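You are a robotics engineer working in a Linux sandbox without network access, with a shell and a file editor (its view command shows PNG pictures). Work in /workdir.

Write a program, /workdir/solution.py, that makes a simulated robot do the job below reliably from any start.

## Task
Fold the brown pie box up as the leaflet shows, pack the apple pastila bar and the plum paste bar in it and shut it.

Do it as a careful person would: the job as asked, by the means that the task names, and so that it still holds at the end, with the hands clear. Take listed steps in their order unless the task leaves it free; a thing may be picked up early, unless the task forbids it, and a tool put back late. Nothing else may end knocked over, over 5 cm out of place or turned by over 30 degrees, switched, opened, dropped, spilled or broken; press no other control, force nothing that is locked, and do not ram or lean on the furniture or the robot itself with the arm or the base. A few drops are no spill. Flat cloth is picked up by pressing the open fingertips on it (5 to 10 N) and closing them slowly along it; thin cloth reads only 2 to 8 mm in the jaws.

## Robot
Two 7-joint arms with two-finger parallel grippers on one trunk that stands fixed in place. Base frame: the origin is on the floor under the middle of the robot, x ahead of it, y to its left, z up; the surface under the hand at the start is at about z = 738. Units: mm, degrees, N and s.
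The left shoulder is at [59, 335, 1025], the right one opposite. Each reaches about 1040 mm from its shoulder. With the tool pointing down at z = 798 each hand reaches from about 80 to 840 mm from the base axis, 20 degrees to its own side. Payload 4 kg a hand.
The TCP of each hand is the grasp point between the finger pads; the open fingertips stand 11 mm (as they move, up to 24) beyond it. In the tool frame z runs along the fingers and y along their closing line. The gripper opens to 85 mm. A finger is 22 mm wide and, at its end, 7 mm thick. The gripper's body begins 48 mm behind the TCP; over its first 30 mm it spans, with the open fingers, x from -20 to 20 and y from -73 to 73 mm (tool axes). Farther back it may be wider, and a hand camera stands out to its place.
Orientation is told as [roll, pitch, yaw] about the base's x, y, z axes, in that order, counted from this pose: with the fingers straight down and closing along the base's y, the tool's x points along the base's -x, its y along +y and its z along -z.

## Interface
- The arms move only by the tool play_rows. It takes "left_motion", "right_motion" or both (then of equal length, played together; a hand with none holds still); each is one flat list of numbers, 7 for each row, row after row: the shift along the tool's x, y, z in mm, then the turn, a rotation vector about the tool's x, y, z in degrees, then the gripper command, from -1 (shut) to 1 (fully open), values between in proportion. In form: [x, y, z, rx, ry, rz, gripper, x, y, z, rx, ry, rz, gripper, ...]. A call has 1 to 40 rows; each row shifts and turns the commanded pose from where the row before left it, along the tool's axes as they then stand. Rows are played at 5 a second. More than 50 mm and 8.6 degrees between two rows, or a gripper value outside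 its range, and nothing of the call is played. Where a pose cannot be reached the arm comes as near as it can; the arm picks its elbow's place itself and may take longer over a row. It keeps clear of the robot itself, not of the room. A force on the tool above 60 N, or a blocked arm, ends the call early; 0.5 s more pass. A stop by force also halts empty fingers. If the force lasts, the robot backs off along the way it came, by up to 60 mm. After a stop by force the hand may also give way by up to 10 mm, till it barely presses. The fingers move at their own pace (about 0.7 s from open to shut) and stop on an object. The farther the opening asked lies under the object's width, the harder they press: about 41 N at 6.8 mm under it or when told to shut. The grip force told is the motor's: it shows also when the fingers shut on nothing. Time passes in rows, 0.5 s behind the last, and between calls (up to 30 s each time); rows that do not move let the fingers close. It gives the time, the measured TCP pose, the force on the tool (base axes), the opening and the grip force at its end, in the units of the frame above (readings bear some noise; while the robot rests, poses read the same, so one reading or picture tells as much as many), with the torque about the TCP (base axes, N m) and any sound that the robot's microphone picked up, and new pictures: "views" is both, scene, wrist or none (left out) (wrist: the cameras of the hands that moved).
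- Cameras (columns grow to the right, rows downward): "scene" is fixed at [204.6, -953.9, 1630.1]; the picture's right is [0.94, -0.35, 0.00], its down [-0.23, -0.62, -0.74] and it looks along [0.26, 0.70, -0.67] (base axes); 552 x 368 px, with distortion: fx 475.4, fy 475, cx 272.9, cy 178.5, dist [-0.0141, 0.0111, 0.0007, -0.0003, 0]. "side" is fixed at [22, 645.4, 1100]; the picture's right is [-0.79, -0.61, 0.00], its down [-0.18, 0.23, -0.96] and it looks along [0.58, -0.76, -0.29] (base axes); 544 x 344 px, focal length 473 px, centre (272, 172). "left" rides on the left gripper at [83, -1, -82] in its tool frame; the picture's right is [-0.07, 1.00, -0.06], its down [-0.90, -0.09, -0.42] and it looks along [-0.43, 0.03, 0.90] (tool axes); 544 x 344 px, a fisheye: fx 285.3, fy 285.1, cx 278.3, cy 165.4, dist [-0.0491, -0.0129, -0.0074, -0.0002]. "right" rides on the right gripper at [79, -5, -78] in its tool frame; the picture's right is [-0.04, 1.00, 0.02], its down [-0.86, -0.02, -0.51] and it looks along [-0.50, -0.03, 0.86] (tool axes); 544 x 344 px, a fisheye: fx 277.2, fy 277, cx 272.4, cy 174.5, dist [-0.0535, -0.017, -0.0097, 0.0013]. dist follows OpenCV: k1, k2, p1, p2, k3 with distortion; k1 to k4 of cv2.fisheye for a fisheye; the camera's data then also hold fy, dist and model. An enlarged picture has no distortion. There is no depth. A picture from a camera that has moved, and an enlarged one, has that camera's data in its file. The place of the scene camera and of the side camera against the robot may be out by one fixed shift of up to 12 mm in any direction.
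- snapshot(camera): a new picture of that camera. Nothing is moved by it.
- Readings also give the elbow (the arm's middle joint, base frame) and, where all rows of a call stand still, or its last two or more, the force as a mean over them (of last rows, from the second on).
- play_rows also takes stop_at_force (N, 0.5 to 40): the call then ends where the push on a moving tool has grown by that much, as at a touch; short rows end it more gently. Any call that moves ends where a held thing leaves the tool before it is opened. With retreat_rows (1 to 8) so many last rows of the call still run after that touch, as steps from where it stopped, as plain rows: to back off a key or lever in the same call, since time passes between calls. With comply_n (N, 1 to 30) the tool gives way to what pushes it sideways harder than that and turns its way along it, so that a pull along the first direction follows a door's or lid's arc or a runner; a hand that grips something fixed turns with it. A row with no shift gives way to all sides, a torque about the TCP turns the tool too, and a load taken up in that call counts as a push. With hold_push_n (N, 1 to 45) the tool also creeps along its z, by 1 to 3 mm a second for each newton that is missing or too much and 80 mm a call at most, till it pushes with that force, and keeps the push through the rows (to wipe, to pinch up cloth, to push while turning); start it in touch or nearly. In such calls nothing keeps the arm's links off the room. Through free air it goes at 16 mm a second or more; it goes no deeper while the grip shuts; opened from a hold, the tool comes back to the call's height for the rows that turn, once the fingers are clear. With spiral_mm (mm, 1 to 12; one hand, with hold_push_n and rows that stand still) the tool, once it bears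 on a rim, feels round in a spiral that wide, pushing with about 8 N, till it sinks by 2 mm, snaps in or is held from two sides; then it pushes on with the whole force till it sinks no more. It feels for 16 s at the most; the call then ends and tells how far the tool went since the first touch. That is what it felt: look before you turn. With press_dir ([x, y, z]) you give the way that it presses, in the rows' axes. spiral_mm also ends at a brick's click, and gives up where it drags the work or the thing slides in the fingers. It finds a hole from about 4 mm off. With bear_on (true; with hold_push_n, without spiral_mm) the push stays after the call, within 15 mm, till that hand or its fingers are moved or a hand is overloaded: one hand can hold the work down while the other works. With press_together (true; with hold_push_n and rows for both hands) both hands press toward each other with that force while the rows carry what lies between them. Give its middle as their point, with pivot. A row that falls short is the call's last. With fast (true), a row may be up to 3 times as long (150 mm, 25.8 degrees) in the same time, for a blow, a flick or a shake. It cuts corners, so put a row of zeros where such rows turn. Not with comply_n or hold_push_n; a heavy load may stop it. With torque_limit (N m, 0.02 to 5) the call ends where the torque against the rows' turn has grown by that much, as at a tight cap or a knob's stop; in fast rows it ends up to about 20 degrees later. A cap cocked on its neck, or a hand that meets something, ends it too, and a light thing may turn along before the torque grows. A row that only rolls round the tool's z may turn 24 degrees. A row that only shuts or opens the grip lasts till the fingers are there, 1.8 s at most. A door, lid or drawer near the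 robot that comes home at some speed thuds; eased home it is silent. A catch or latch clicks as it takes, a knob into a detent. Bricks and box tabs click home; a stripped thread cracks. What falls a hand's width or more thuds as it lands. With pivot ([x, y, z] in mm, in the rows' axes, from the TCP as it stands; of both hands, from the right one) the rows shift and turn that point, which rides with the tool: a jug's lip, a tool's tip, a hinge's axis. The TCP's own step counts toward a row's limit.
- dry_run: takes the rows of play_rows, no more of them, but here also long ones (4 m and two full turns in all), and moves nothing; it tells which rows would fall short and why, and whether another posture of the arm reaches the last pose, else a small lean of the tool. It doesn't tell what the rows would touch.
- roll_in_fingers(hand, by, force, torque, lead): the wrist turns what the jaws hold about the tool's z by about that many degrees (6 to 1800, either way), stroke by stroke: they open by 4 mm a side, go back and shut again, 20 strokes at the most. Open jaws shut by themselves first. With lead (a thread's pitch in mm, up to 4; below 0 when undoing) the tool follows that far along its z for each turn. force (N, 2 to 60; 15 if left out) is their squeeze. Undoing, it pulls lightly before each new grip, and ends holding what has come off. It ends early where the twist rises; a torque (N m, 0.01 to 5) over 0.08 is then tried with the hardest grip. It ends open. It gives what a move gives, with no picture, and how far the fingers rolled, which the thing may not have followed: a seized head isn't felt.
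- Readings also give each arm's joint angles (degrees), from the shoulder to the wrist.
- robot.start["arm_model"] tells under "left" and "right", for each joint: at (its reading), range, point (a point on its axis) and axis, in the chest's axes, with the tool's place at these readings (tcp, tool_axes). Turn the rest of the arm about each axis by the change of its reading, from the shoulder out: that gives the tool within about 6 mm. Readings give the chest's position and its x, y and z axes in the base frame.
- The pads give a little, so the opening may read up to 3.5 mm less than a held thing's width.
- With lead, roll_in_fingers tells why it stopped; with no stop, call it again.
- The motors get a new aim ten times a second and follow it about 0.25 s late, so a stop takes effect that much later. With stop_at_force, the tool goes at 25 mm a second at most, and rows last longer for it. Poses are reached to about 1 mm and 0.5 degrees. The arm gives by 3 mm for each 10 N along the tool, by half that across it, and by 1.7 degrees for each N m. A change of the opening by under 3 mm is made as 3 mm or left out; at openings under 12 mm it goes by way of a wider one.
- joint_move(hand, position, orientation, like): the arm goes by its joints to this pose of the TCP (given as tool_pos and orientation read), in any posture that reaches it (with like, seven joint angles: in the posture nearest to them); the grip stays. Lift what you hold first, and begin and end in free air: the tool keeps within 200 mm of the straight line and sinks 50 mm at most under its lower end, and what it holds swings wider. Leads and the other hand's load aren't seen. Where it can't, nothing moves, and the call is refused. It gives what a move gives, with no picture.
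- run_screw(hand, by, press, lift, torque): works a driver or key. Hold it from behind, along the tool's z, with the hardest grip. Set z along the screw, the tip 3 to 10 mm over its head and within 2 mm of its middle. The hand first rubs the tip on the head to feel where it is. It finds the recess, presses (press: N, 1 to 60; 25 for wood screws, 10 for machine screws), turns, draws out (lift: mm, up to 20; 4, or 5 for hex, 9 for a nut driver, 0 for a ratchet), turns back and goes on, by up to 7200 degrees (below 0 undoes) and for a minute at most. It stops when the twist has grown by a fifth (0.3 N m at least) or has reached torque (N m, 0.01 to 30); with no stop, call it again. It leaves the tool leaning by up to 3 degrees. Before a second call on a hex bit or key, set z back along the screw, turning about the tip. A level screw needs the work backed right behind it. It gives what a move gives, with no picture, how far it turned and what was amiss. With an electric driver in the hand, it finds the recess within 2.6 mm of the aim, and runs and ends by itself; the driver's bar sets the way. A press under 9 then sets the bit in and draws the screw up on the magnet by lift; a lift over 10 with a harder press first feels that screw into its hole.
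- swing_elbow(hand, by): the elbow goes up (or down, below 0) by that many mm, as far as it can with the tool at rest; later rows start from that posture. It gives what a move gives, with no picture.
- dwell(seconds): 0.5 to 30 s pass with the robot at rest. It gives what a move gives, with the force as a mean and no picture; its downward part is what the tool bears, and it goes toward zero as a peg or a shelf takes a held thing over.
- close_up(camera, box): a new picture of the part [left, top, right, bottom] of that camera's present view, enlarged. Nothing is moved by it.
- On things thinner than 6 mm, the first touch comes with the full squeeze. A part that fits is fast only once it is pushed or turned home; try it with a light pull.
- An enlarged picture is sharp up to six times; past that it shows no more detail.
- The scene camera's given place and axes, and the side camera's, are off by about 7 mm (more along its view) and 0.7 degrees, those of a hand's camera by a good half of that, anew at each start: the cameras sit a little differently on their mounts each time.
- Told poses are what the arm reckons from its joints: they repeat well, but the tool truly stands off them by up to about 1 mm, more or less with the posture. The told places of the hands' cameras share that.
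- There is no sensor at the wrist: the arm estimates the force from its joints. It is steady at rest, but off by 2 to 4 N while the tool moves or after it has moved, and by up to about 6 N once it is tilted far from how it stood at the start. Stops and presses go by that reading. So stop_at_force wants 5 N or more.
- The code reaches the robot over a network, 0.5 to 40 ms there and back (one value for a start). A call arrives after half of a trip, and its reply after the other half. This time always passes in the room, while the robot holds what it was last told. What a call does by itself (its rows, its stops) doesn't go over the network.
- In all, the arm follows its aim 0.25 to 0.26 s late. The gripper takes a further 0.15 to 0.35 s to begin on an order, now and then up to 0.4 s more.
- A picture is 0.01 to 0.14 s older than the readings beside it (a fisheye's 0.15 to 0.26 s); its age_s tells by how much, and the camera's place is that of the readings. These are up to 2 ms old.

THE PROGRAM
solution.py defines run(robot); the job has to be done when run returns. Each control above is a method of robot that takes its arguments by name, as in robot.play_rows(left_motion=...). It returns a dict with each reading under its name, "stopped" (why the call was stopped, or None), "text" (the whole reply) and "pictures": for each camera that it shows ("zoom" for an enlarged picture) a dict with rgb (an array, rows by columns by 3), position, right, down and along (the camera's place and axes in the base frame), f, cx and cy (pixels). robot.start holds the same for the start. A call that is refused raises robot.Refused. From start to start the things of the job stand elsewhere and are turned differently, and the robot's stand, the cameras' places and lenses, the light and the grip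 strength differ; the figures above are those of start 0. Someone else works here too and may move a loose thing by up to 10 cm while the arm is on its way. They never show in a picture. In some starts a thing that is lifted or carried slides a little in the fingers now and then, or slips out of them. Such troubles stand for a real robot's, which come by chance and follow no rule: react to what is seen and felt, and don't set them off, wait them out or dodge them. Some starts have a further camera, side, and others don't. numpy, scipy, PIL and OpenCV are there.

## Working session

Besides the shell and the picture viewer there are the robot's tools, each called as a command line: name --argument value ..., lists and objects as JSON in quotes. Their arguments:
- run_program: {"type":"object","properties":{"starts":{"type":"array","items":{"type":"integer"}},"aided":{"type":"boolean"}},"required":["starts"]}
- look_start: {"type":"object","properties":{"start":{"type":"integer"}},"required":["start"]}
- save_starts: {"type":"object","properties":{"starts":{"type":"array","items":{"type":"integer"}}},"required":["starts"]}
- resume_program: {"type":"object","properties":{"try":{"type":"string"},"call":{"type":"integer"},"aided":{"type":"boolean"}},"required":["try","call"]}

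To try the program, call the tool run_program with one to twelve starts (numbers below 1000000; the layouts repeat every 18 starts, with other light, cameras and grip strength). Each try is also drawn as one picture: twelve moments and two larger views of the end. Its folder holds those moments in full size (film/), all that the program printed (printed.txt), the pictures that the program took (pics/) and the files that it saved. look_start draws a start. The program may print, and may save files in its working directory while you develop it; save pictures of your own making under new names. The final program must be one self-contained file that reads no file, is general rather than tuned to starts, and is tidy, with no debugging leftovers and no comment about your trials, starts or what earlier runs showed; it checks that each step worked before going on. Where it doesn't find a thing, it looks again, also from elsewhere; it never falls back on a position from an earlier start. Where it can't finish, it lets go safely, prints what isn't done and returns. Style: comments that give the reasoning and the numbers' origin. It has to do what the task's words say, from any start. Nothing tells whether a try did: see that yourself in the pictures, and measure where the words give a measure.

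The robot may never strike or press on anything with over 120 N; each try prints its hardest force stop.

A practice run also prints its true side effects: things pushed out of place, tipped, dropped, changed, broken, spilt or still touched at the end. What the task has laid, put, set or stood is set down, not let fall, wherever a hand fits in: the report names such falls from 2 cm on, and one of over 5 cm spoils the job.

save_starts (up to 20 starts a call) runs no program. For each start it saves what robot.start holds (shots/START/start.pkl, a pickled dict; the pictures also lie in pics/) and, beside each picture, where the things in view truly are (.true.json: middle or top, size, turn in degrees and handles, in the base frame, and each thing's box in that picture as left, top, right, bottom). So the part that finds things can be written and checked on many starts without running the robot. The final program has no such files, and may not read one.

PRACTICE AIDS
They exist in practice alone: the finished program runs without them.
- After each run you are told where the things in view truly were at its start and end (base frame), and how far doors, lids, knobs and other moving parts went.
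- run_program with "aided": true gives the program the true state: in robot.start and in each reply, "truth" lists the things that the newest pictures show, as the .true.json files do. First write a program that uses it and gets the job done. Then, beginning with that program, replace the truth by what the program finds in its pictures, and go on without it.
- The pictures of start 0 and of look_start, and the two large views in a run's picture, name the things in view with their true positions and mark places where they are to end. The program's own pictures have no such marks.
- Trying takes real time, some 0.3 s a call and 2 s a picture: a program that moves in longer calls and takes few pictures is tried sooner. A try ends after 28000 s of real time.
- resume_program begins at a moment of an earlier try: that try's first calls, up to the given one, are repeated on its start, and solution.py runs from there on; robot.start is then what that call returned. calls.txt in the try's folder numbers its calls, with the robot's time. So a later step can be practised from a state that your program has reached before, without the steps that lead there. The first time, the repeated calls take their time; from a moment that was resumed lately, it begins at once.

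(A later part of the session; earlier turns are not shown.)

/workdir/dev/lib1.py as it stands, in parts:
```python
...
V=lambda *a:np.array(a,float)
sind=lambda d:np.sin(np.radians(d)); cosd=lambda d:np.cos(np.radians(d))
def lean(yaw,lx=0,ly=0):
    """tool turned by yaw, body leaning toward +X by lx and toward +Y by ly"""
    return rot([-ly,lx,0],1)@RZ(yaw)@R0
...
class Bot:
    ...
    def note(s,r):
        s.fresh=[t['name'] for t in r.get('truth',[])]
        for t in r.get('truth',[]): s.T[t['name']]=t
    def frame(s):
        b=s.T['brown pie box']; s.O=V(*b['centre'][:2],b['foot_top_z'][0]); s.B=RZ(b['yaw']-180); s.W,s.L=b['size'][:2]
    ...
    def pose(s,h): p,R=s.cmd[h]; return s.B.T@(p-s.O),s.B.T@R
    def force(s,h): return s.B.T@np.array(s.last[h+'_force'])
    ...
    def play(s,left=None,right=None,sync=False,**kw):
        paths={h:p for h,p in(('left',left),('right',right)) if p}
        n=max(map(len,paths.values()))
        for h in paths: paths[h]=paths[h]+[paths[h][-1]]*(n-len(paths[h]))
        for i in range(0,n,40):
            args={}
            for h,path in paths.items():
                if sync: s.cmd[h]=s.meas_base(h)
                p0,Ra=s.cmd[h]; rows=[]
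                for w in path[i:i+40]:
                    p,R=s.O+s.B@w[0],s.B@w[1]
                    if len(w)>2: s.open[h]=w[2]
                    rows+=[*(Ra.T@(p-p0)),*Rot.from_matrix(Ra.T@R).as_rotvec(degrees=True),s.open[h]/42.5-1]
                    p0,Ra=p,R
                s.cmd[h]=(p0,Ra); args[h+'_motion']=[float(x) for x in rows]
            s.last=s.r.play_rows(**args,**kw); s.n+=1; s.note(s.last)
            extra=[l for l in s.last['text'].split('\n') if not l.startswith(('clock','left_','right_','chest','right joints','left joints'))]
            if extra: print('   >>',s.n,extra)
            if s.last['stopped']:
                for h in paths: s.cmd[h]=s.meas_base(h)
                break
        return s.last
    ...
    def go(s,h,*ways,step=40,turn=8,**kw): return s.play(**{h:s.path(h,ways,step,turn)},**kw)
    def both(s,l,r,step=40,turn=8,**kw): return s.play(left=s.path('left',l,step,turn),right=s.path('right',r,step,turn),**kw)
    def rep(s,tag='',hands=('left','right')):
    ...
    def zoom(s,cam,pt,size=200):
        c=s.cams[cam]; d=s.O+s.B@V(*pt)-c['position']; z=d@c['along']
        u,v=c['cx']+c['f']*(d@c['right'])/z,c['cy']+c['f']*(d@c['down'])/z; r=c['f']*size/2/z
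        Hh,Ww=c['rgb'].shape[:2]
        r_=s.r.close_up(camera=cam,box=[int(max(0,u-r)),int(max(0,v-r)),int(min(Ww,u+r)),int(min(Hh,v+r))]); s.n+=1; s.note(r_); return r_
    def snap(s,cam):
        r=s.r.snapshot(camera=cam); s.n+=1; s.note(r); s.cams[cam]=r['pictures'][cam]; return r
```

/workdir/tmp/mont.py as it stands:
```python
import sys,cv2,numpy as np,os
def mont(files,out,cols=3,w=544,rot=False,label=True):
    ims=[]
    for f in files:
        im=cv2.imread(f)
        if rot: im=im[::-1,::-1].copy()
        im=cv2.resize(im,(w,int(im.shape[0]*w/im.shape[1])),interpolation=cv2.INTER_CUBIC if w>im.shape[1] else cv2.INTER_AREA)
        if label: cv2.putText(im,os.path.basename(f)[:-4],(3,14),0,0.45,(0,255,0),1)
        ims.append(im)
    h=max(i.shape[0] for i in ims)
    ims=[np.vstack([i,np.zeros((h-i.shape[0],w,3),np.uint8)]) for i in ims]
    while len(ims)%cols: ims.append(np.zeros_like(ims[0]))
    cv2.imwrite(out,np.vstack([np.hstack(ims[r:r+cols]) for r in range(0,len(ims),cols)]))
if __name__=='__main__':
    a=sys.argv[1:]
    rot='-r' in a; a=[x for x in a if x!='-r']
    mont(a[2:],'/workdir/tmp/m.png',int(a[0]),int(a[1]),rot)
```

resume_program --try "005_start16" --call 17 --aided true

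```text
start 16: the program ran to its end; ended at 54 s after 25 calls; force stops 0; side effects: pie box is still touched; picture: runs/006_start16/film.png
truly, at the start (base frame, mm): brown pie box middle [550.0, -223.0, 742.0], turned 166.0 degrees; apple pastila bar middle [498.0, 128.0, 761.0], turned 167.0 degrees; brown pie box inside top [550.0, -225.0, 743.0], turned 166.0 degrees; plum paste bar middle [519.0, 204.0, 761.0], turned 170.0 degrees; sweets board middle [517.0, 166.0, 747.0], turned 75.0 degrees; brown pie box right side middle [450.0, -199.0, 742.0], turned to -0.0 degrees (shut 90.0, open 0.0); brown pie box right back ear middle [424.0, -306.0, 742.0], turned to 0.0 degrees (shut 90.0, open 0.0); brown pie box back wall middle [524.0, -333.0, 742.0], turned to -0.0 degrees (shut 90.0, open 0.0); brown pie box right front ear middle [476.0, -93.0, 742.0], turned to -0.0 degrees (shut 90.0, open 0.0); brown pie box left side middle [651.0, -248.0, 742.0], turned to -0.0 degrees (shut 90.0, open 0.0); brown pie box front wall middle [577.0, -114.0, 742.0], turned to -0.0 degrees (shut 90.0, open 0.0); brown pie box left back ear middle [625.0, -354.0, 742.0], turned to 0.0 degrees (shut 90.0, open 0.0); brown pie box right lid wing middle [408.0, -420.0, 742.0], turned to 0.0 degrees (shut 90.0, open 0.0); brown pie box lid middle [499.0, -438.0, 742.0], turned to 0.0 degrees (shut 90.0, open 0.0); brown pie box wall top middle [584.0, -82.0, 742.0], turned to -0.0 degrees (shut 90.0, open 0.0); brown pie box inner wall middle [592.0, -51.0, 742.0], turned to 0.0 degrees (shut 90.0, open 0.0)
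truly, at the end (base frame, mm): brown pie box middle [554.0, -224.0, 742.0], turned 167.0 degrees; apple pastila bar middle [498.0, 128.0, 761.0], turned 167.0 degrees; brown pie box inside top [554.0, -226.0, 743.0], turned 167.0 degrees; plum paste bar middle [519.0, 204.0, 761.0], turned 170.0 degrees; brown pie box front wall middle [579.0, -114.0, 742.0], turned to 0.0 degrees (shut 90.0, open 0.0); brown pie box right side middle [454.0, -202.0, 742.0], turned to 1.1 degrees (shut 90.0, open 0.0); brown pie box wall top middle [586.0, -83.0, 742.0], turned to -0.0 degrees (shut 90.0, open 0.0); brown pie box right back ear middle [430.0, -309.0, 742.0], turned to 0.0 degrees (shut 90.0, open 0.0); brown pie box left side middle [655.0, -247.0, 742.0], turned to 0.0 degrees (shut 90.0, open 0.0); brown pie box right front ear middle [478.0, -95.0, 742.0], turned to 0.0 degrees (shut 90.0, open 0.0); brown pie box left front ear middle [679.0, -141.0, 742.0], turned to 0.0 degrees (shut 90.0, open 0.0); brown pie box inner wall middle [594.0, -52.0, 742.0], turned to -0.0 degrees (shut 90.0, open 0.0); brown pie box back wall middle [529.0, -335.0, 742.0], turned to -0.0 degrees (shut 90.0, open 0.0); brown pie box left back ear middle [631.0, -354.0, 742.0], turned to 0.0 degrees (shut 90.0, open 0.0); brown pie box right lid wing middle [415.0, -423.0, 742.0], turned to 0.0 degrees (shut 90.0, open 0.0); brown pie box lid middle [506.0, -440.0, 742.0], turned to 0.0 degrees (shut 90.0, open 0.0)
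truly, parts that move: brown pie box right side turns from 90 (shut) to 0 (open) degrees: -0 at the start, -0 to 2.4 on the way, 1.1 at the end; brown pie box right back ear turns from 90 (shut) to 0 (open) degrees: 0 at the start, 0 to 0 on the way, 0 at the end; brown pie box back wall turns from 90 (shut) to 0 (open) degrees: -0 at the start, -0 to -0 on the way, -0 at the end; brown pie box right front ear turns from 90 (shut) to 0 (open) degrees: -0 at the start, -0 to -0 on the way, 0 at the end; brown pie box left side turns from 90 (shut) to 0 (open) degrees: -0 at the start, -0 to -0 on the way, 0 at the end; brown pie box front wall turns from 90 (shut) to 0 (open) degrees: -0 at the start, -0 to -0 on the way, 0 at the end; brown pie box left back ear turns from 90 (shut) to 0 (open) degrees: 0 at the start, 0 to 0 on the way, 0 at the end; brown pie box right lid wing turns from 90 (shut) to 0 (open) degrees: 0 at the start, 0 to 0 on the way, 0 at the end
2 hold | l p[-0.0 50.1 26.2] e[0.5 -0.2 3.5] r0.2 F[-1.0 -0.2 5.8] g0.0 | r p[-154.0 -39.4 28.5] e[-0.2 0.0 0.0] r0.1 F[-0.0 1.3 0.1] g0.0 |  box[0, 0, 2] y166 t0
3 at | r p[-148.4 -39.8 24.6] e[-0.4 0.2 0.0] r0.1 F[-0.8 0.5 -0.3] g0.0 |  box[0, 0, 2] y166 t0
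4 in | r p[-148.0 -40.2 24.4] e[-1.0 -0.2 -0.2] r0.1 F[-1.5 1.6 -0.5] g0.0 |  box[0, 0, 2] y166 t0
5 in | r p[-146.5 -39.8 24.5] e[-0.5 0.2 -0.1] r0.1 F[-1.2 1.6 -0.6] g0.0 |  box[0, 0, 2] y166 t0
6 in | r p[-145.8 -40.4 24.5] e[-0.8 -0.4 -0.1] r0.1 F[-2.0 1.8 -0.4] g0.0 |  box[0, 0, 2] y166 t0
7 in | r p[-144.7 -39.7 24.5] e[-0.7 0.3 -0.1] r0.1 F[-2.2 1.5 -0.9] g0.0 |  box[0, 0, 2] y166 t0
8 in | r p[-143.6 -40.3 24.7] e[-0.6 -0.3 0.1] r0.1 F[-2.2 1.7 -1.5] g0.0 |  box[0, 0, 2] y166 t0
9 in | r p[-142.7 -39.8 24.5] e[-0.7 0.2 -0.1] r0.1 F[-2.3 1.3 -0.8] g0.0 |  box[0, 0, 2] y166 t0
10 in | r p[-142.1 -40.0 24.5] e[-1.1 0.0 -0.1] r0.1 F[-3.3 0.0 -1.2] g0.0 |  box[1, 0, 2] y166 t0
11 in | r p[-141.1 -39.7 24.7] e[-1.1 0.3 0.1] r0.1 F[-3.4 0.1 -1.0] g0.0 |  box[2, 0, 2] y166 t0
12 in | r p[-140.4 -40.1 24.7] e[-1.4 -0.1 0.1] r0.2 F[-3.4 1.4 -1.0] g0.0 |  box[2, 0, 2] y167 t0
13 in | r p[-139.8 -40.3 24.5] e[-1.8 -0.3 -0.1] r0.2 F[-4.5 0.1 -0.4] g0.0 |  box[3, 1, 2] y167 t0
radius 52.99999999999994
14 arc5 | r p[-138.5 -40.4 28.2] e[-0.7 -0.4 -1.0] r0.2 F[-2.0 -0.5 -1.0] g0.0 | ns=2 box[4, 1, 2] y167 t0
15 arc10 | r p[-137.1 -39.4 33.4] e[0.1 0.6 -0.4] r0.1 F[-0.7 0.3 -1.5] g0.0 | ns=1 box[4, 1, 2] y167 t0
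16 arc15 | r p[-137.0 -40.3 37.6] e[-0.8 -0.3 -0.7] r0.1 F[-0.1 0.8 -1.5] g0.0 | ns=1 box[3, 1, 2] y167 t0
17 arc20 | r p[-134.7 -39.8 41.9] e[0.1 0.2 -0.8] r0.1 F[-1.9 1.0 -2.0] g0.0 | ns=1 box[3, 1, 2] y167 t0
19 arc30 | r p[-131.2 -39.8 51.1] e[-0.3 0.2 0.0] r0.1 F[-1.1 -1.2 -2.0] g0.0 | ns=1 box[3, 1, 2] y167 t0
20 arc40 | r p[-125.4 -39.6 58.0] e[0.2 0.4 -0.7] r0.1 F[-0.8 1.2 -1.2] g0.0 | ns=1 box[3, 1, 2] y167 t0
21 arc50 | r p[-119.1 -39.9 65.1] e[-0.0 0.1 -0.1] r0.1 F[-1.6 1.0 -1.1] g0.0 | ns=1 box[3, 1, 2] y167 t0
23 off | r p[-159.2 -39.6 64.8] e[-0.2 0.4 -0.4] r0.1 F[1.4 0.6 0.0] g0.0 | ns=1 box[3, 1, 2] y167 t0
23 dwell | r p[-159.1 -39.9 64.8] e[-0.0 0.1 -0.4] r0.1 F[1.4 0.7 -0.1] g0.0 | ns=1 box[3, 1, 2] y167 t0
```

```bash
cd /workdir; cat >> dev/lib1.py <<'E'
def reach(w): return float(np.interp(w,[0,20,40,60,85],[24.2,23.5,21.6,18,11]))
def tip(pt,R,w,off=(0,0,0)):
    """TCP pose that puts the tool point (off + fingertip plane) at pt"""
    return (V(*pt)-R@(V(*off)+V(0,0,reach(w))),R,w)
E
cat dev/lib1.py > solution.py; cat >> solution.py <<'E'
def run(robot):
    b=Bot(robot); b.frame(); W,L,H=b.W,b.L,58
    RL=lean(0,15,0); RR=lean(90,-15,0); w=24
    print(RR)
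    off=(0,w/2,0)
    b.both([tip((45,10,150),RL,85)],[tip((-W/2-H-5,0,120),RR,w,off)]); b.rep('above')
    b.both([tip((45,10,15),RL,85)],[tip((-W/2-H-5,0,10),RR,w,off)]); b.rep('low')
    b.go('left',tip((45,10,-5),RL,85),step=2,stop_at_force=8); b.rep('touch')
    p,RL=b.pose('left'); b.play(left=[(p+V(0,0,-8),RL)]*2); b.rep('hold')
    b.go('right',tip((-W/2-H-5,0,-5),RR,w,off),step=2,stop_at_force=6); b.rep('touch r')
    p,R=b.pose('right'); q=p+R@V(0,w/2,reach(w)); print('tip',q)
    b.play(right=[(p+V(0,0,.2),R)]*2)
    for i in range(12):
        p,R=b.pose('right'); b.play(right=[(p+V(1,0,0),R)]*3); b.rep('in',['right'])
        if b.force('right')[0]<-7: break
    b.zoom('side',(-W/2-H,0,10),80)
    p,R=b.pose('right'); q=p+R@V(0,w/2,reach(w)); r=-(q[0]+W/2); print('radius',r)
    for a in [5,10,15,20,30,40,50]:
        b.go('right',tip((-W/2-r*cosd(a),0,q[2]+r*sind(a)),RR,w,off),step=2); b.rep(f'arc{a}',['right'])
        if a in(20,50): b.zoom('side',(-W/2-H/2,0,30),140)
    p,R=b.pose('right'); b.go('right',(p+V(-20,0,20),R),step=5); b.rep('off',['right'])
    b.last=robot.dwell(seconds=5); b.note(b.last); b.rep('dwell',['right'])
    b.zoom('side',(-W/2-H/2,0,30),140)
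E
```

```text
(no output)
```

run_program --starts '[16]' --aided true

```text
start 16: the program ran to its end; ended at 40 s after 31 calls; force stops 0; side effects: none; picture: runs/007_start16/film.png
truly, at the start (base frame, mm): brown pie box middle [550.0, -223.0, 742.0], turned 166.0 degrees; apple pastila bar middle [498.0, 128.0, 761.0], turned 167.0 degrees; brown pie box inside top [550.0, -225.0, 743.0], turned 166.0 degrees; plum paste bar middle [519.0, 204.0, 761.0], turned 170.0 degrees; sweets board middle [517.0, 166.0, 747.0], turned 75.0 degrees; brown pie box right side middle [450.0, -199.0, 742.0], turned to -0.0 degrees (shut 90.0, open 0.0); brown pie box right back ear middle [424.0, -306.0, 742.0], turned to 0.0 degrees (shut 90.0, open 0.0); brown pie box back wall middle [524.0, -333.0, 742.0], turned to -0.0 degrees (shut 90.0, open 0.0); brown pie box right front ear middle [476.0, -93.0, 742.0], turned to -0.0 degrees (shut 90.0, open 0.0); brown pie box left side middle [651.0, -248.0, 742.0], turned to -0.0 degrees (shut 90.0, open 0.0); brown pie box front wall middle [577.0, -114.0, 742.0], turned to -0.0 degrees (shut 90.0, open 0.0); brown pie box left back ear middle [625.0, -354.0, 742.0], turned to 0.0 degrees (shut 90.0, open 0.0); brown pie box right lid wing middle [408.0, -420.0, 742.0], turned to 0.0 degrees (shut 90.0, open 0.0); brown pie box lid middle [499.0, -438.0, 742.0], turned to 0.0 degrees (shut 90.0, open 0.0); brown pie box wall top middle [584.0, -82.0, 742.0], turned to -0.0 degrees (shut 90.0, open 0.0); brown pie box inner wall middle [592.0, -51.0, 742.0], turned to 0.0 degrees (shut 90.0, open 0.0)
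truly, at the end (base frame, mm): brown pie box middle [550.0, -223.0, 742.0], turned 166.0 degrees; apple pastila bar middle [498.0, 128.0, 761.0], turned 167.0 degrees; brown pie box inside top [550.0, -225.0, 743.0], turned 166.0 degrees; plum paste bar middle [519.0, 204.0, 761.0], turned 170.0 degrees; brown pie box wall top middle [584.0, -82.0, 742.0], turned to -0.0 degrees (shut 90.0, open 0.0); brown pie box front wall middle [577.0, -114.0, 742.0], turned to -0.0 degrees (shut 90.0, open 0.0); brown pie box inner wall middle [592.0, -51.0, 742.0], turned to 0.0 degrees (shut 90.0, open 0.0); brown pie box left front ear middle [676.0, -142.0, 742.0], turned to -0.0 degrees (shut 90.0, open 0.0); brown pie box right front ear middle [476.0, -93.0, 742.0], turned to -0.0 degrees (shut 90.0, open 0.0); brown pie box right side middle [450.0, -199.0, 742.0], turned to -0.0 degrees (shut 90.0, open 0.0); brown pie box right back ear middle [424.0, -306.0, 742.0], turned to 0.0 degrees (shut 90.0, open 0.0); brown pie box left side middle [651.0, -248.0, 742.0], turned to -0.0 degrees (shut 90.0, open 0.0); brown pie box back wall middle [524.0, -333.0, 742.0], turned to -0.0 degrees (shut 90.0, open 0.0); brown pie box right lid wing middle [408.0, -420.0, 742.0], turned to 0.0 degrees (shut 90.0, open 0.0); brown pie box left back ear middle [625.0, -354.0, 742.0], turned to 0.0 degrees (shut 90.0, open 0.0); brown pie box lid middle [499.0, -438.0, 742.0], turned to 0.0 degrees (shut 90.0, open 0.0)
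truly, parts that move: brown pie box right side turns from 90 (shut) to 0 (open) degrees: -0 at the start, -0 to -0 on the way, -0 at the end; brown pie box right back ear turns from 90 (shut) to 0 (open) degrees: 0 at the start, 0 to 0 on the way, 0 at the end; brown pie box back wall turns from 90 (shut) to 0 (open) degrees: -0 at the start, -0 to -0 on the way, -0 at the end; brown pie box right front ear turns from 90 (shut) to 0 (open) degrees: -0 at the start, -0 to -0 on the way, -0 at the end; brown pie box left side turns from 90 (shut) to 0 (open) degrees: -0 at the start, -0 to -0 on the way, -0 at the end; brown pie box front wall turns from 90 (shut) to 0 (open) degrees: -0 at the start, -0 to -0 on the way, -0 at the end; brown pie box left back ear turns from 90 (shut) to 0 (open) degrees: 0 at the start, 0 to 0 on the way, 0 at the end; brown pie box right lid wing turns from 90 (shut) to 0 (open) degrees: 0 at the start, 0 to 0 on the way, 0 at the end
85.1 | r p[-116.7 -7.3 75.1] e[14.7 -7.3 39.7] r23.2 F[-0.9 0.2 1.0] g24.8 |  box[0, 0, 2] y166 t0
5 touch r | l p[1.3 142.8 38.5] e[-46.5 132.8 40.9] r7.8 F[-0.8 -0.9 -2.7] g85.1 | r p[-117.7 -6.3 60.5] e[13.7 -6.3 40.1] r23.2 F[1.8 1.1 1.6] g24.8 |  box[0, 0, 2] y166 t0
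tip [-1.37000000e+02 -7.50658295e-15 -5.00000000e+00]
7 in | r p[-116.4 -6.7 60.6] e[13.9 -6.7 40.0] r23.2 F[0.9 1.9 1.1] g24.8 |  box[0, 0, 2] y166 t0
8 in | r p[-115.6 -7.2 60.5] e[13.8 -7.2 39.9] r23.2 F[-0.1 1.9 1.4] g24.8 |  box[0, 0, 2] y166 t0
9 in | r p[-115.0 -7.6 60.5] e[13.4 -7.6 39.9] r23.2 F[-1.4 2.2 0.2] g24.8 |  box[0, 0, 2] y166 t0
10 in | r p[-113.9 -8.2 60.4] e[13.5 -8.2 39.8] r23.2 F[-1.4 1.7 0.8] g24.8 |  box[0, 0, 2] y166 t0
11 in | r p[-112.1 -8.5 59.3] e[14.3 -8.5 38.7] r23.2 F[-0.7 0.6 -0.2] g24.8 |  box[0, 0, 2] y166 t0
12 in | r p[-111.4 -8.7 59.8] e[14.0 -8.7 39.2] r23.2 F[0.2 0.0 -1.1] g24.8 |  box[0, 0, 2] y166 t0
13 in | r p[-110.7 -9.2 59.8] e[13.7 -9.2 39.2] r23.2 F[-0.5 0.4 -1.0] g24.8 |  box[0, 0, 2] y166 t0
14 in | r p[-109.7 -9.7 59.6] e[13.7 -9.7 39.0] r23.2 F[-0.4 1.0 -1.1] g24.8 |  box[0, 0, 2] y166 t0
15 in | r p[-108.9 -10.1 59.4] e[13.5 -10.1 38.8] r23.2 F[-0.5 1.7 -1.1] g24.8 |  box[0, 0, 2] y166 t0
16 in | r p[-107.5 -9.9 59.5] e[13.9 -9.9 38.9] r23.2 F[-0.1 1.4 0.5] g24.8 |  box[0, 0, 2] y166 t0
17 in | r p[-106.7 -10.1 59.5] e[13.7 -10.1 38.9] r23.2 F[-0.6 1.7 0.0] g24.8 |  box[0, 0, 2] y166 t0
18 in | r p[-105.5 -10.8 59.6] e[13.9 -10.8 39.0] r23.2 F[-0.3 1.5 0.2] g24.8 |  box[0, 0, 2] y166 t0
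radius 51.00000000000007
20 arc5 | r p[-105.1 -11.3 63.3] e[14.1 -11.3 38.2] r23.1 F[0.0 1.6 -1.8] g24.8 |  box[0, 0, 2] y166 t0
21 arc10 | r p[-104.3 -11.8 67.6] e[14.3 -11.8 38.1] r23.3 F[-0.3 1.1 -1.8] g24.8 |  box[0, 0, 2] y166 t0
22 arc15 | r p[-103.1 -12.6 71.8] e[14.5 -12.6 38.0] r23.2 F[0.1 1.4 0.2] g24.8 |  box[0, 0, 2] y166 t0
23 arc20 | r p[-101.5 -13.7 77.2] e[14.8 -13.7 39.1] r23.2 F[0.5 1.9 -1.4] g24.8 |  box[0, 0, 2] y166 t0
25 arc30 | r p[-97.9 -15.8 84.2] e[14.7 -15.8 38.1] r23.3 F[0.0 0.0 -1.6] g24.8 |  box[0, 0, 2] y166 t0
26 arc40 | r p[-92.3 -17.4 91.2] e[15.1 -17.4 37.8] r23.3 F[-1.3 1.7 -1.2] g24.8 |  box[0, 0, 2] y166 t0
27 arc50 | r p[-86.4 -21.0 97.0] e[14.8 -21.0 37.3] r23.3 F[0.0 0.7 -1.6] g24.8 |  box[0, 0, 2] y166 t0
29 off | r p[-104.5 -14.2 118.8] e[16.7 -14.2 39.1] r23.2 F[-0.1 1.2 0.0] g24.8 |  box[0, 0, 2] y166 t0
29 dwell | r p[-104.4 -14.2 118.6] e[16.8 -14.2 38.9] r23.2 F[0.0 1.1 -0.2] g24.8 |  box[0, 0, 2] y166 t0
```

```bash
cd /workdir/runs/007_start16; head -12 printed.txt | cut -c1-900; cd pics; python3 /workdir/tmp/mont.py 3 544 ../film/02* ../film/04* ../film/11*
```

```text
[[-2.14478618e-16 -9.65925826e-01  2.58819045e-01]
 [-1.00000000e+00  2.22044605e-16  0.00000000e+00]
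 [-5.74693726e-17 -2.58819045e-01 -9.65925826e-01]]
   >> 1 ['left hand out of reach, approached as far as the arm can: row 7 (row 7: joint 4 at its end (1 is at the shoulder); short by 5.0 mm and 0.0 degrees)']
1 above | l p[-14.7 140.5 200.3] e[-62.6 130.5 39.7] r7.8 F[-0.3 -0.4 0.1] g85.1 | r p[-110.3 -13.8 184.9] e[21.1 -13.8 39.5] r23.1 F[1.0 0.2 1.7] g24.8 |  box[0, 0, 2] y166 t0
2 low | l p[-1.9 142.1 66.4] e[-49.8 132.1 40.8] r7.8 F[-0.5 0.2 -0.3] g85.1 | r p[-116.5 -7.3 75.2] e[14.9 -7.3 39.8] r23.2 F[-0.9 0.2 1.2] g24.8 |  box[0, 0, 2] y166 t0
3 touch | l p[0.2 143.5 46.1] e[-47.7 133.5 40.5] r7.8 F[-0.9 -1.0 -0.2] g85.1 | r p[-116.7 -7.3 75.1] e[14.7 -7.3 39.7] r23.2 F[-0.9 0.3 1.0] g24.8 |  box[0, 0, 2] y166 t0
4 hold | l p[1.4 142.8 38.6] e[-46.4 132.8 41.0] r7.8 F[-0.7 -0.9 -2.5] g85.1 | r p[-116.7 -7.3 75.1] e[14.7 -7.3 39.7] r23.2 F[-0.9 0.2 1.0] g24.8 |  box[0, 0, 2] y166 t0
5 touch r | l p[1.3 142.8 38.5] e[-46.5 132.8 40.9] r7.8 F[-0.8 -0.9 -2.7] g85.1 | r p[-117.7 -6.3 60.5] e[13.7 -6.3 40.1] r23.2 F[1.8 1.1 1.6] g24.8 |  box[0, 0, 2] y166 t0
tip [-1.37000000e+02 -7.50658295e-15 -5.00000000e+00]
7 in | r p[-116.4 -6.7 60.6] e[13.9 -6.7 40.0] r23.2 F[0.9 1.9 1.1] g24.8 |  box[0, 0, 2] y166 t0
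8 in | r p[-115.6 -7.2 60.5] e[13.8 -7.2 39.9] r23.2 F[-0.1 1.9 1.4] g24.8 |  box[0, 0, 2] y166 t0
```

View /workdir/tmp/m.png

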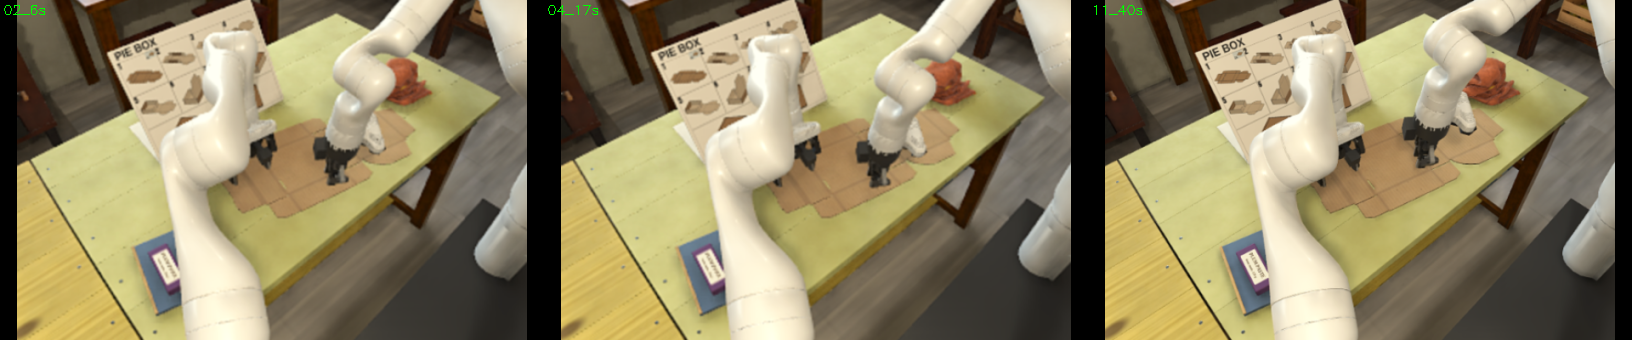

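```bash
cd /workdir; python3 - <<'E'
s=open('dev/lib1.py').read()
s=s.replace("            if s.last['stopped']:\n","            if 'out of reach' in s.last['text'] or 'short by' in s.last['text']: print(s.last['stopped']); raise RuntimeError('reach')\n            if s.last['stopped']:\n")
open('dev/lib1.py','w').write(s)
E
cat dev/lib1.py > solution.py; cat >> solution.py <<'E'
def run(robot):
    b=Bot(robot); b.frame(); W,L,H=b.W,b.L,58
    RL=lean(90,0,25); RR=lean(90,-15,0); w=24
    off=(0,w/2,0)
    b.both([tip((20,20,150),RL,85)],[tip((-W/2-H-5,0,120),RR,w,off)]); b.rep('above')
    b.both([tip((20,20,15),RL,85)],[tip((-W/2-H-5,0,10),RR,w,off)]); b.rep('low')
    b.go('left',tip((20,20,-5),RL,85),step=2,stop_at_force=8); b.rep('touch')
    p,RL=b.pose('left'); b.play(left=[(p+V(0,0,-8),RL)]*2); b.rep('hold')
    b.go('right',tip((-W/2-H-5,0,-5),RR,w,off),step=2,stop_at_force=6); b.rep('touch r')
    p,R=b.pose('right'); q=p+R@V(0,w/2,reach(w)); print('tip',q)
    b.play(right=[(p+V(0,0,.2),R)]*2)
    for i in range(12):
        p,R=b.pose('right'); b.play(right=[(p+V(1,0,0),R)]*3); b.rep('in',['right'])
        if b.force('right')[0]<-7: break
    b.zoom('side',(-W/2-H,0,10),80)
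    p,R=b.pose('right'); q=p+R@V(0,w/2,reach(w)); r=-(q[0]+W/2); print('radius',r)
    for a in [5,10,15,20,30,40,50]:
        b.go('right',tip((-W/2-r*cosd(a),0,q[2]+r*sind(a)),RR,w,off),step=2); b.rep(f'arc{a}',['right'])
        if a in(20,50): b.zoom('side',(-W/2-H/2,0,30),140)
    p,R=b.pose('right'); b.go('right',(p+V(-20,0,20),R),step=5); b.rep('off',['right'])
    b.last=robot.dwell(seconds=5); b.note(b.last); b.rep('dwell',['right'])
    b.zoom('side',(-W/2-H/2,0,30),140)
E
```

```text
(no output)
```

run_program --starts '[16]' --aided true

```text
start 16: the program ran to its end; ended at 40 s after 31 calls; force stops 0; side effects: pie box is still touched; picture: runs/008_start16/film.png
truly, at the start (base frame, mm): brown pie box middle [550.0, -223.0, 742.0], turned 166.0 degrees; apple pastila bar middle [498.0, 128.0, 761.0], turned 167.0 degrees; brown pie box inside top [550.0, -225.0, 743.0], turned 166.0 degrees; plum paste bar middle [519.0, 204.0, 761.0], turned 170.0 degrees; sweets board middle [517.0, 166.0, 747.0], turned 75.0 degrees; brown pie box right side middle [450.0, -199.0, 742.0], turned to -0.0 degrees (shut 90.0, open 0.0); brown pie box right back ear middle [424.0, -306.0, 742.0], turned to 0.0 degrees (shut 90.0, open 0.0); brown pie box back wall middle [524.0, -333.0, 742.0], turned to -0.0 degrees (shut 90.0, open 0.0); brown pie box right front ear middle [476.0, -93.0, 742.0], turned to -0.0 degrees (shut 90.0, open 0.0); brown pie box left side middle [651.0, -248.0, 742.0], turned to -0.0 degrees (shut 90.0, open 0.0); brown pie box front wall middle [577.0, -114.0, 742.0], turned to -0.0 degrees (shut 90.0, open 0.0); brown pie box left back ear middle [625.0, -354.0, 742.0], turned to 0.0 degrees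 (shut 90.0, open 0.0); brown pie box right lid wing middle [408.0, -420.0, 742.0], turned to 0.0 degrees (shut 90.0, open 0.0); brown pie box lid middle [499.0, -438.0, 742.0], turned to 0.0 degrees (shut 90.0, open 0.0); brown pie box wall top middle [584.0, -82.0, 742.0], turned to -0.0 degrees (shut 90.0, open 0.0); brown pie box inner wall middle [592.0, -51.0, 742.0], turned to 0.0 degrees (shut 90.0, open 0.0)
truly, at the end (base frame, mm): brown pie box middle [555.0, -225.0, 742.0], turned 166.0 degrees; apple pastila bar middle [498.0, 128.0, 761.0], turned 167.0 degrees; brown pie box inside top [554.0, -227.0, 743.0], turned 166.0 degrees; plum paste bar middle [519.0, 204.0, 761.0], turned 170.0 degrees; brown pie box right side middle [454.0, -201.0, 742.0], turned to -0.0 degrees (shut 90.0, open 0.0); brown pie box front wall middle [581.0, -115.0, 742.0], turned to 0.0 degrees (shut 90.0, open 0.0); brown pie box left side middle [655.0, -250.0, 742.0], turned to 0.0 degrees (shut 90.0, open 0.0); brown pie box left front ear middle [681.0, -144.0, 742.0], turned to 0.0 degrees (shut 90.0, open 0.0); brown pie box wall top middle [589.0, -84.0, 742.0], turned to -0.0 degrees (shut 90.0, open 0.0); brown pie box right front ear middle [480.0, -95.0, 742.0], turned to 0.0 degrees (shut 90.0, open 0.0); brown pie box back wall middle [528.0, -335.0, 742.0], turned to -0.0 degrees (shut 90.0, open 0.0); brown pie box right back ear middle [428.0, -307.0, 742.0], turned to 0.0 degrees (shut 90.0, open 0.0); brown pie box inner wall middle [597.0, -53.0, 742.0], turned to -0.0 degrees (shut 90.0, open 0.0); brown pie box left back ear middle [628.0, -356.0, 742.0], turned to 0.0 degrees (shut 90.0, open 0.0); brown pie box right lid wing middle [412.0, -421.0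, 742.0], turned to 0.0 degrees (shut 90.0, open 0.0); brown pie box lid middle [502.0, -439.0, 742.0], turned to 0.0 degrees (shut 90.0, open 0.0)
truly, parts that move: brown pie box right side turns from 90 (shut) to 0 (open) degrees: -0 at the start, -0 to -0 on the way, -0 at the end; brown pie box right back ear turns from 90 (shut) to 0 (open) degrees: 0 at the start, 0 to 0 on the way, 0 at the end; brown pie box back wall turns from 90 (shut) to 0 (open) degrees: -0 at the start, -0 to -0 on the way, -0 at the end; brown pie box right front ear turns from 90 (shut) to 0 (open) degrees: -0 at the start, -0 to -0 on the way, 0 at the end; brown pie box left side turns from 90 (shut) to 0 (open) degrees: -0 at the start, -0 to -0 on the way, 0 at the end; brown pie box front wall turns from 90 (shut) to 0 (open) degrees: -0 at the start, -0 to -0 on the way, 0 at the end; brown pie box left back ear turns from 90 (shut) to 0 (open) degrees: 0 at the start, 0 to 0 on the way, 0 at the end; brown pie box right lid wing turns from 90 (shut) to 0 (open) degrees: 0 at the start, 0 to 0 on the way, 0 at the end
[1, -1, 2] y166 t0
   >> 5 ["stopped in row 6 (right hand): the force on the tool changed by as much as was asked; the commanded pose now lies on the row's line, as far along as the tool got"]
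5 touch r | l p[21.1 24.4 17.8] e[0.5 -0.4 7.8] r0.0 F[-1.6 -0.8 0.3] g85.1 | r p[-131.6 0.4 27.9] e[0.0 0.0 0.0] r0.0 F[-0.1 1.1 2.1] g24.4 |  box[1, -1, 2] y166 t0
tip [-137.20679914    0.39386134    2.46196635]
7 in | r p[-130.2 0.8 27.8] e[0.4 0.5 -0.3] r0.1 F[-0.2 1.8 1.1] g24.4 |  box[1, -1, 2] y166 t0
8 in | r p[-129.3 0.3 27.9] e[0.3 -0.0 -0.2] r0.1 F[-1.3 2.3 0.6] g24.4 |  box[1, -1, 2] y166 t0
9 in | r p[-128.0 0.8 28.0] e[0.6 0.4 -0.1] r0.0 F[-0.6 2.8 0.8] g24.4 |  box[1, -1, 2] y166 t0
10 in | r p[-127.3 0.0 27.8] e[0.3 -0.4 -0.3] r0.0 F[-1.0 2.1 0.3] g24.4 |  box[1, -1, 2] y166 t0
11 in | r p[-126.0 0.5 28.1] e[0.6 0.2 0.0] r0.0 F[-1.0 1.6 0.3] g24.4 |  box[1, -1, 2] y166 t0
12 in | r p[-125.1 -0.1 28.0] e[0.5 -0.4 -0.1] r0.1 F[-0.8 1.9 0.7] g24.4 |  box[1, -1, 2] y166 t0
13 in | r p[-123.9 0.5 28.1] e[0.7 0.2 0.0] r0.1 F[-1.3 1.7 0.8] g24.8 |  box[2, 0, 2] y166 t0
14 in | r p[-123.9 0.4 28.1] e[-0.3 0.1 0.0] r0.0 F[-1.2 2.0 1.0] g24.8 |  box[2, 0, 2] y166 t0
15 in | r p[-122.0 0.5 28.7] e[0.6 0.1 0.6] r0.0 F[-1.6 0.2 3.3] g24.8 |  box[3, -1, 2] y166 t0
16 in | r p[-121.8 0.5 29.1] e[-0.2 0.2 1.0] r0.1 F[-2.7 0.9 3.5] g24.8 |  box[3, -1, 2] y166 t0
17 in | r p[-120.3 0.9 29.2] e[0.3 0.6 1.1] r0.1 F[-3.3 0.7 5.5] g24.8 |  box[4, -1, 2] y166 t0
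18 in | r p[-119.7 0.7 29.3] e[-0.1 0.3 1.2] r0.2 F[-2.7 0.7 5.1] g24.8 |  box[4, -1, 2] y166 t0
radius 51.20679914276103
20 arc5 | r p[-118.4 0.2 31.4] e[1.0 0.2 -1.2] r0.2 F[-0.2 1.6 -1.0] g24.4 |  box[5, -1, 2] y166 t0
21 arc10 | r p[-117.8 -0.2 36.3] e[1.0 -0.2 -0.7] r0.2 F[-0.4 1.3 -1.4] g24.4 |  box[5, -1, 2] y166 t0
22 arc15 | r p[-116.9 0.2 40.6] e[0.9 0.2 -0.8] r0.2 F[0.4 1.6 -0.6] g24.4 |  box[5, -1, 2] y166 t0
23 arc20 | r p[-116.0 -0.5 45.3] e[0.5 -0.5 -0.3] r0.2 F[-0.3 0.2 -1.7] g24.4 |  box[5, -1, 2] y166 t0
25 arc30 | r p[-112.6 0.2 53.4] e[0.2 0.2 -0.3] r0.2 F[-0.4 0.9 -1.7] g24.4 |  box[5, -1, 2] y166 t0
26 arc40 | r p[-107.4 0.3 60.4] e[0.2 0.3 -0.6] r0.2 F[-1.2 1.6 -1.4] g24.4 |  box[5, -1, 2] y166 t0
27 arc50 | r p[-100.8 -0.1 66.8] e[0.5 -0.1 -0.5] r0.2 F[-0.4 1.3 -0.6] g24.4 |  box[5, -1, 2] y166 t0
29 off | r p[-120.8 0.1 87.0] e[0.5 0.1 -0.3] r0.2 F[1.1 1.6 -1.3] g24.4 |  box[5, -1, 2] y166 t0
29 dwell | r p[-120.8 0.1 86.7] e[0.5 0.1 -0.6] r0.2 F[1.1 1.5 -1.4] g24.4 |  box[5, -1, 2] y166 t0
```

```bash
cd /workdir/runs/008_start16; head -6 printed.txt | cut -c1-300; cd pics; python3 /workdir/tmp/mont.py 3 544 *zoom.png
```

```text
1 above | l p[20.3 24.3 159.9] e[0.3 -0.3 -0.1] r0.2 F[-1.6 -1.7 1.0] g85.1 | r p[-131.3 0.0 145.5] e[0.1 0.0 0.1] r0.1 F[0.1 0.4 1.4] g24.4 |  box[0, 0, 2] y166 t0
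2 low | l p[20.2 24.5 25.5] e[0.2 -0.1 0.5] r0.1 F[-0.5 -0.8 0.9] g85.1 | r p[-131.5 0.5 35.6] e[-0.1 0.5 0.2] r0.2 F[-1.1 1.0 1.6] g24.4 |  box[0, 0, 2] y166 t0
   >> 3 ["stopped in row 8 (left hand): the force on the tool changed by as much as was asked; the commanded pose now lies on the row's line, as far along as the tool got"]
3 touch | l p[20.6 24.8 18.0] e[0.0 0.0 0.0] r0.0 F[-1.4 0.2 0.0] g85.1 | r p[-131.4 0.3 35.8] e[0.0 0.3 0.4] r0.2 F[-0.8 0.9 1.4] g24.4 |  box[1, -1, 2] y166 t0
4 hold | l p[21.1 24.3 17.4] e[0.5 -0.5 7.4] r0.2 F[-4.0 1.0 9.2] g85.5 | r p[-131.5 0.3 36.0] e[-0.1 0.3 0.6] r0.2 F[-1.0 1.0 1.4] g24.4 |  box[1, -1, 2] y166 t0
   >> 5 ["stopped in row 6 (right hand): the force on the tool changed by as much as was asked; the commanded pose now lies on the row's line, as far along as the tool got"]
```

View /workdir/tmp/m.png

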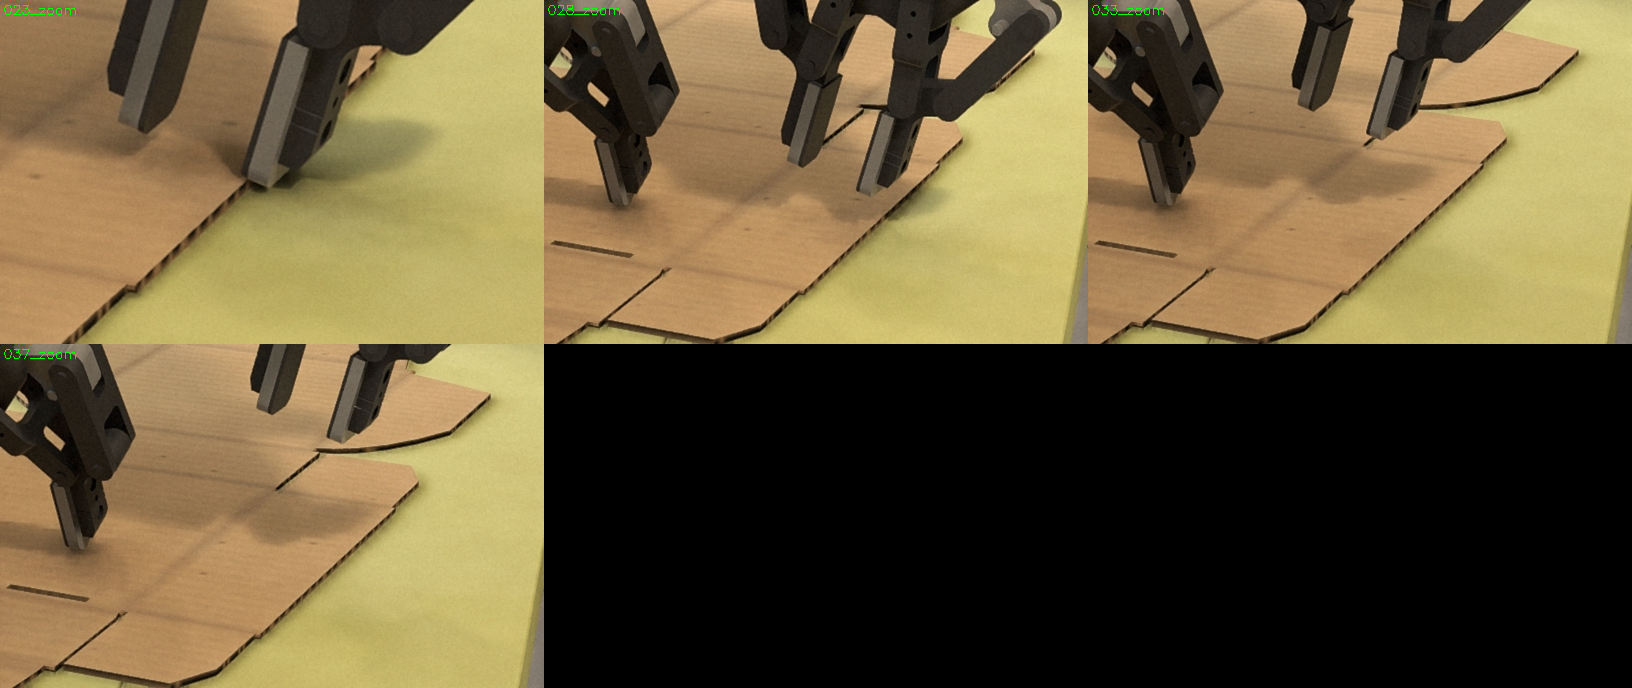

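```bash
cd /workdir; sed -i 's/for h in paths: s.cmd\[h\]=s.meas_base(h)/for h in s.cmd: s.cmd[h]=s.meas_base(h)/' dev/lib1.py
python3 - <<'E'
s=open('/workdir/dev/lib1.py').read()
s=s.replace("'left joints'))]","'left joints')) and 'as much as was asked' not in l]")
open('/workdir/dev/lib1.py','w').write(s)
E
cat dev/lib1.py > solution.py; cat >> solution.py <<'E'
def run(robot):
    b=Bot(robot); b.frame(); W,L,H=b.W,b.L,58; b.snap('side')
    w=24; off=(0,w/2,0)
    for ln in [-4,0,5]:
        b.frame()
        RR=lean(90,ln,0)
        b.go('right',tip((-W/2-H-5,0,10),RR,w,off))
        b.go('right',tip((-W/2-H-5,0,-5),RR,w,off),step=2,stop_at_force=6)
        p,RL=b.pose('left'); b.play(left=[(p+V(0,0,-8),RL)]*2); b.play(left=[b.pose('left')]*2); b.rep('hold',['left'])
        p,R=b.pose('right'); q=p+R@V(0,w/2,reach(w)); print('tip',q)
        b.play(right=[(p+V(0,0,.2),R)]*2)
        for i in range(12):
            p,R=b.pose('right'); b.play(right=[(p+V(1,0,0),R)]*3)
            if b.force('right')[0]<-3: b.rep('in',['right'])
            if b.force('right')[0]<-7: break
        b.zoom('side',(-W/2-H,0,10),80)
        p,R=b.pose('right'); q=p+R@V(0,w/2,reach(w)); r=-(q[0]+W/2); print('radius',r)
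        for a in [3,6,10,20,30,40,50]:
            b.go('right',tip((-W/2-r*cosd(a),0,q[2]+r*sind(a)),RR,w,off),step=2); b.rep(f'arc{a}',['right'])
            if a in(20,50): b.zoom('side',(-W/2-H/2,0,30),140)
            if b.T['brown pie box right side']['now']<a-8: break
        else: break
    p,R=b.pose('right'); b.go('right',(p+V(-20,0,20),R),step=5); b.rep('off',['right'])
    b.last=robot.dwell(seconds=5); b.note(b.last); b.rep('dwell',['right'])
    b.zoom('side',(-W/2-H/2,0,30),140)
E
```

```text
(no output)
```

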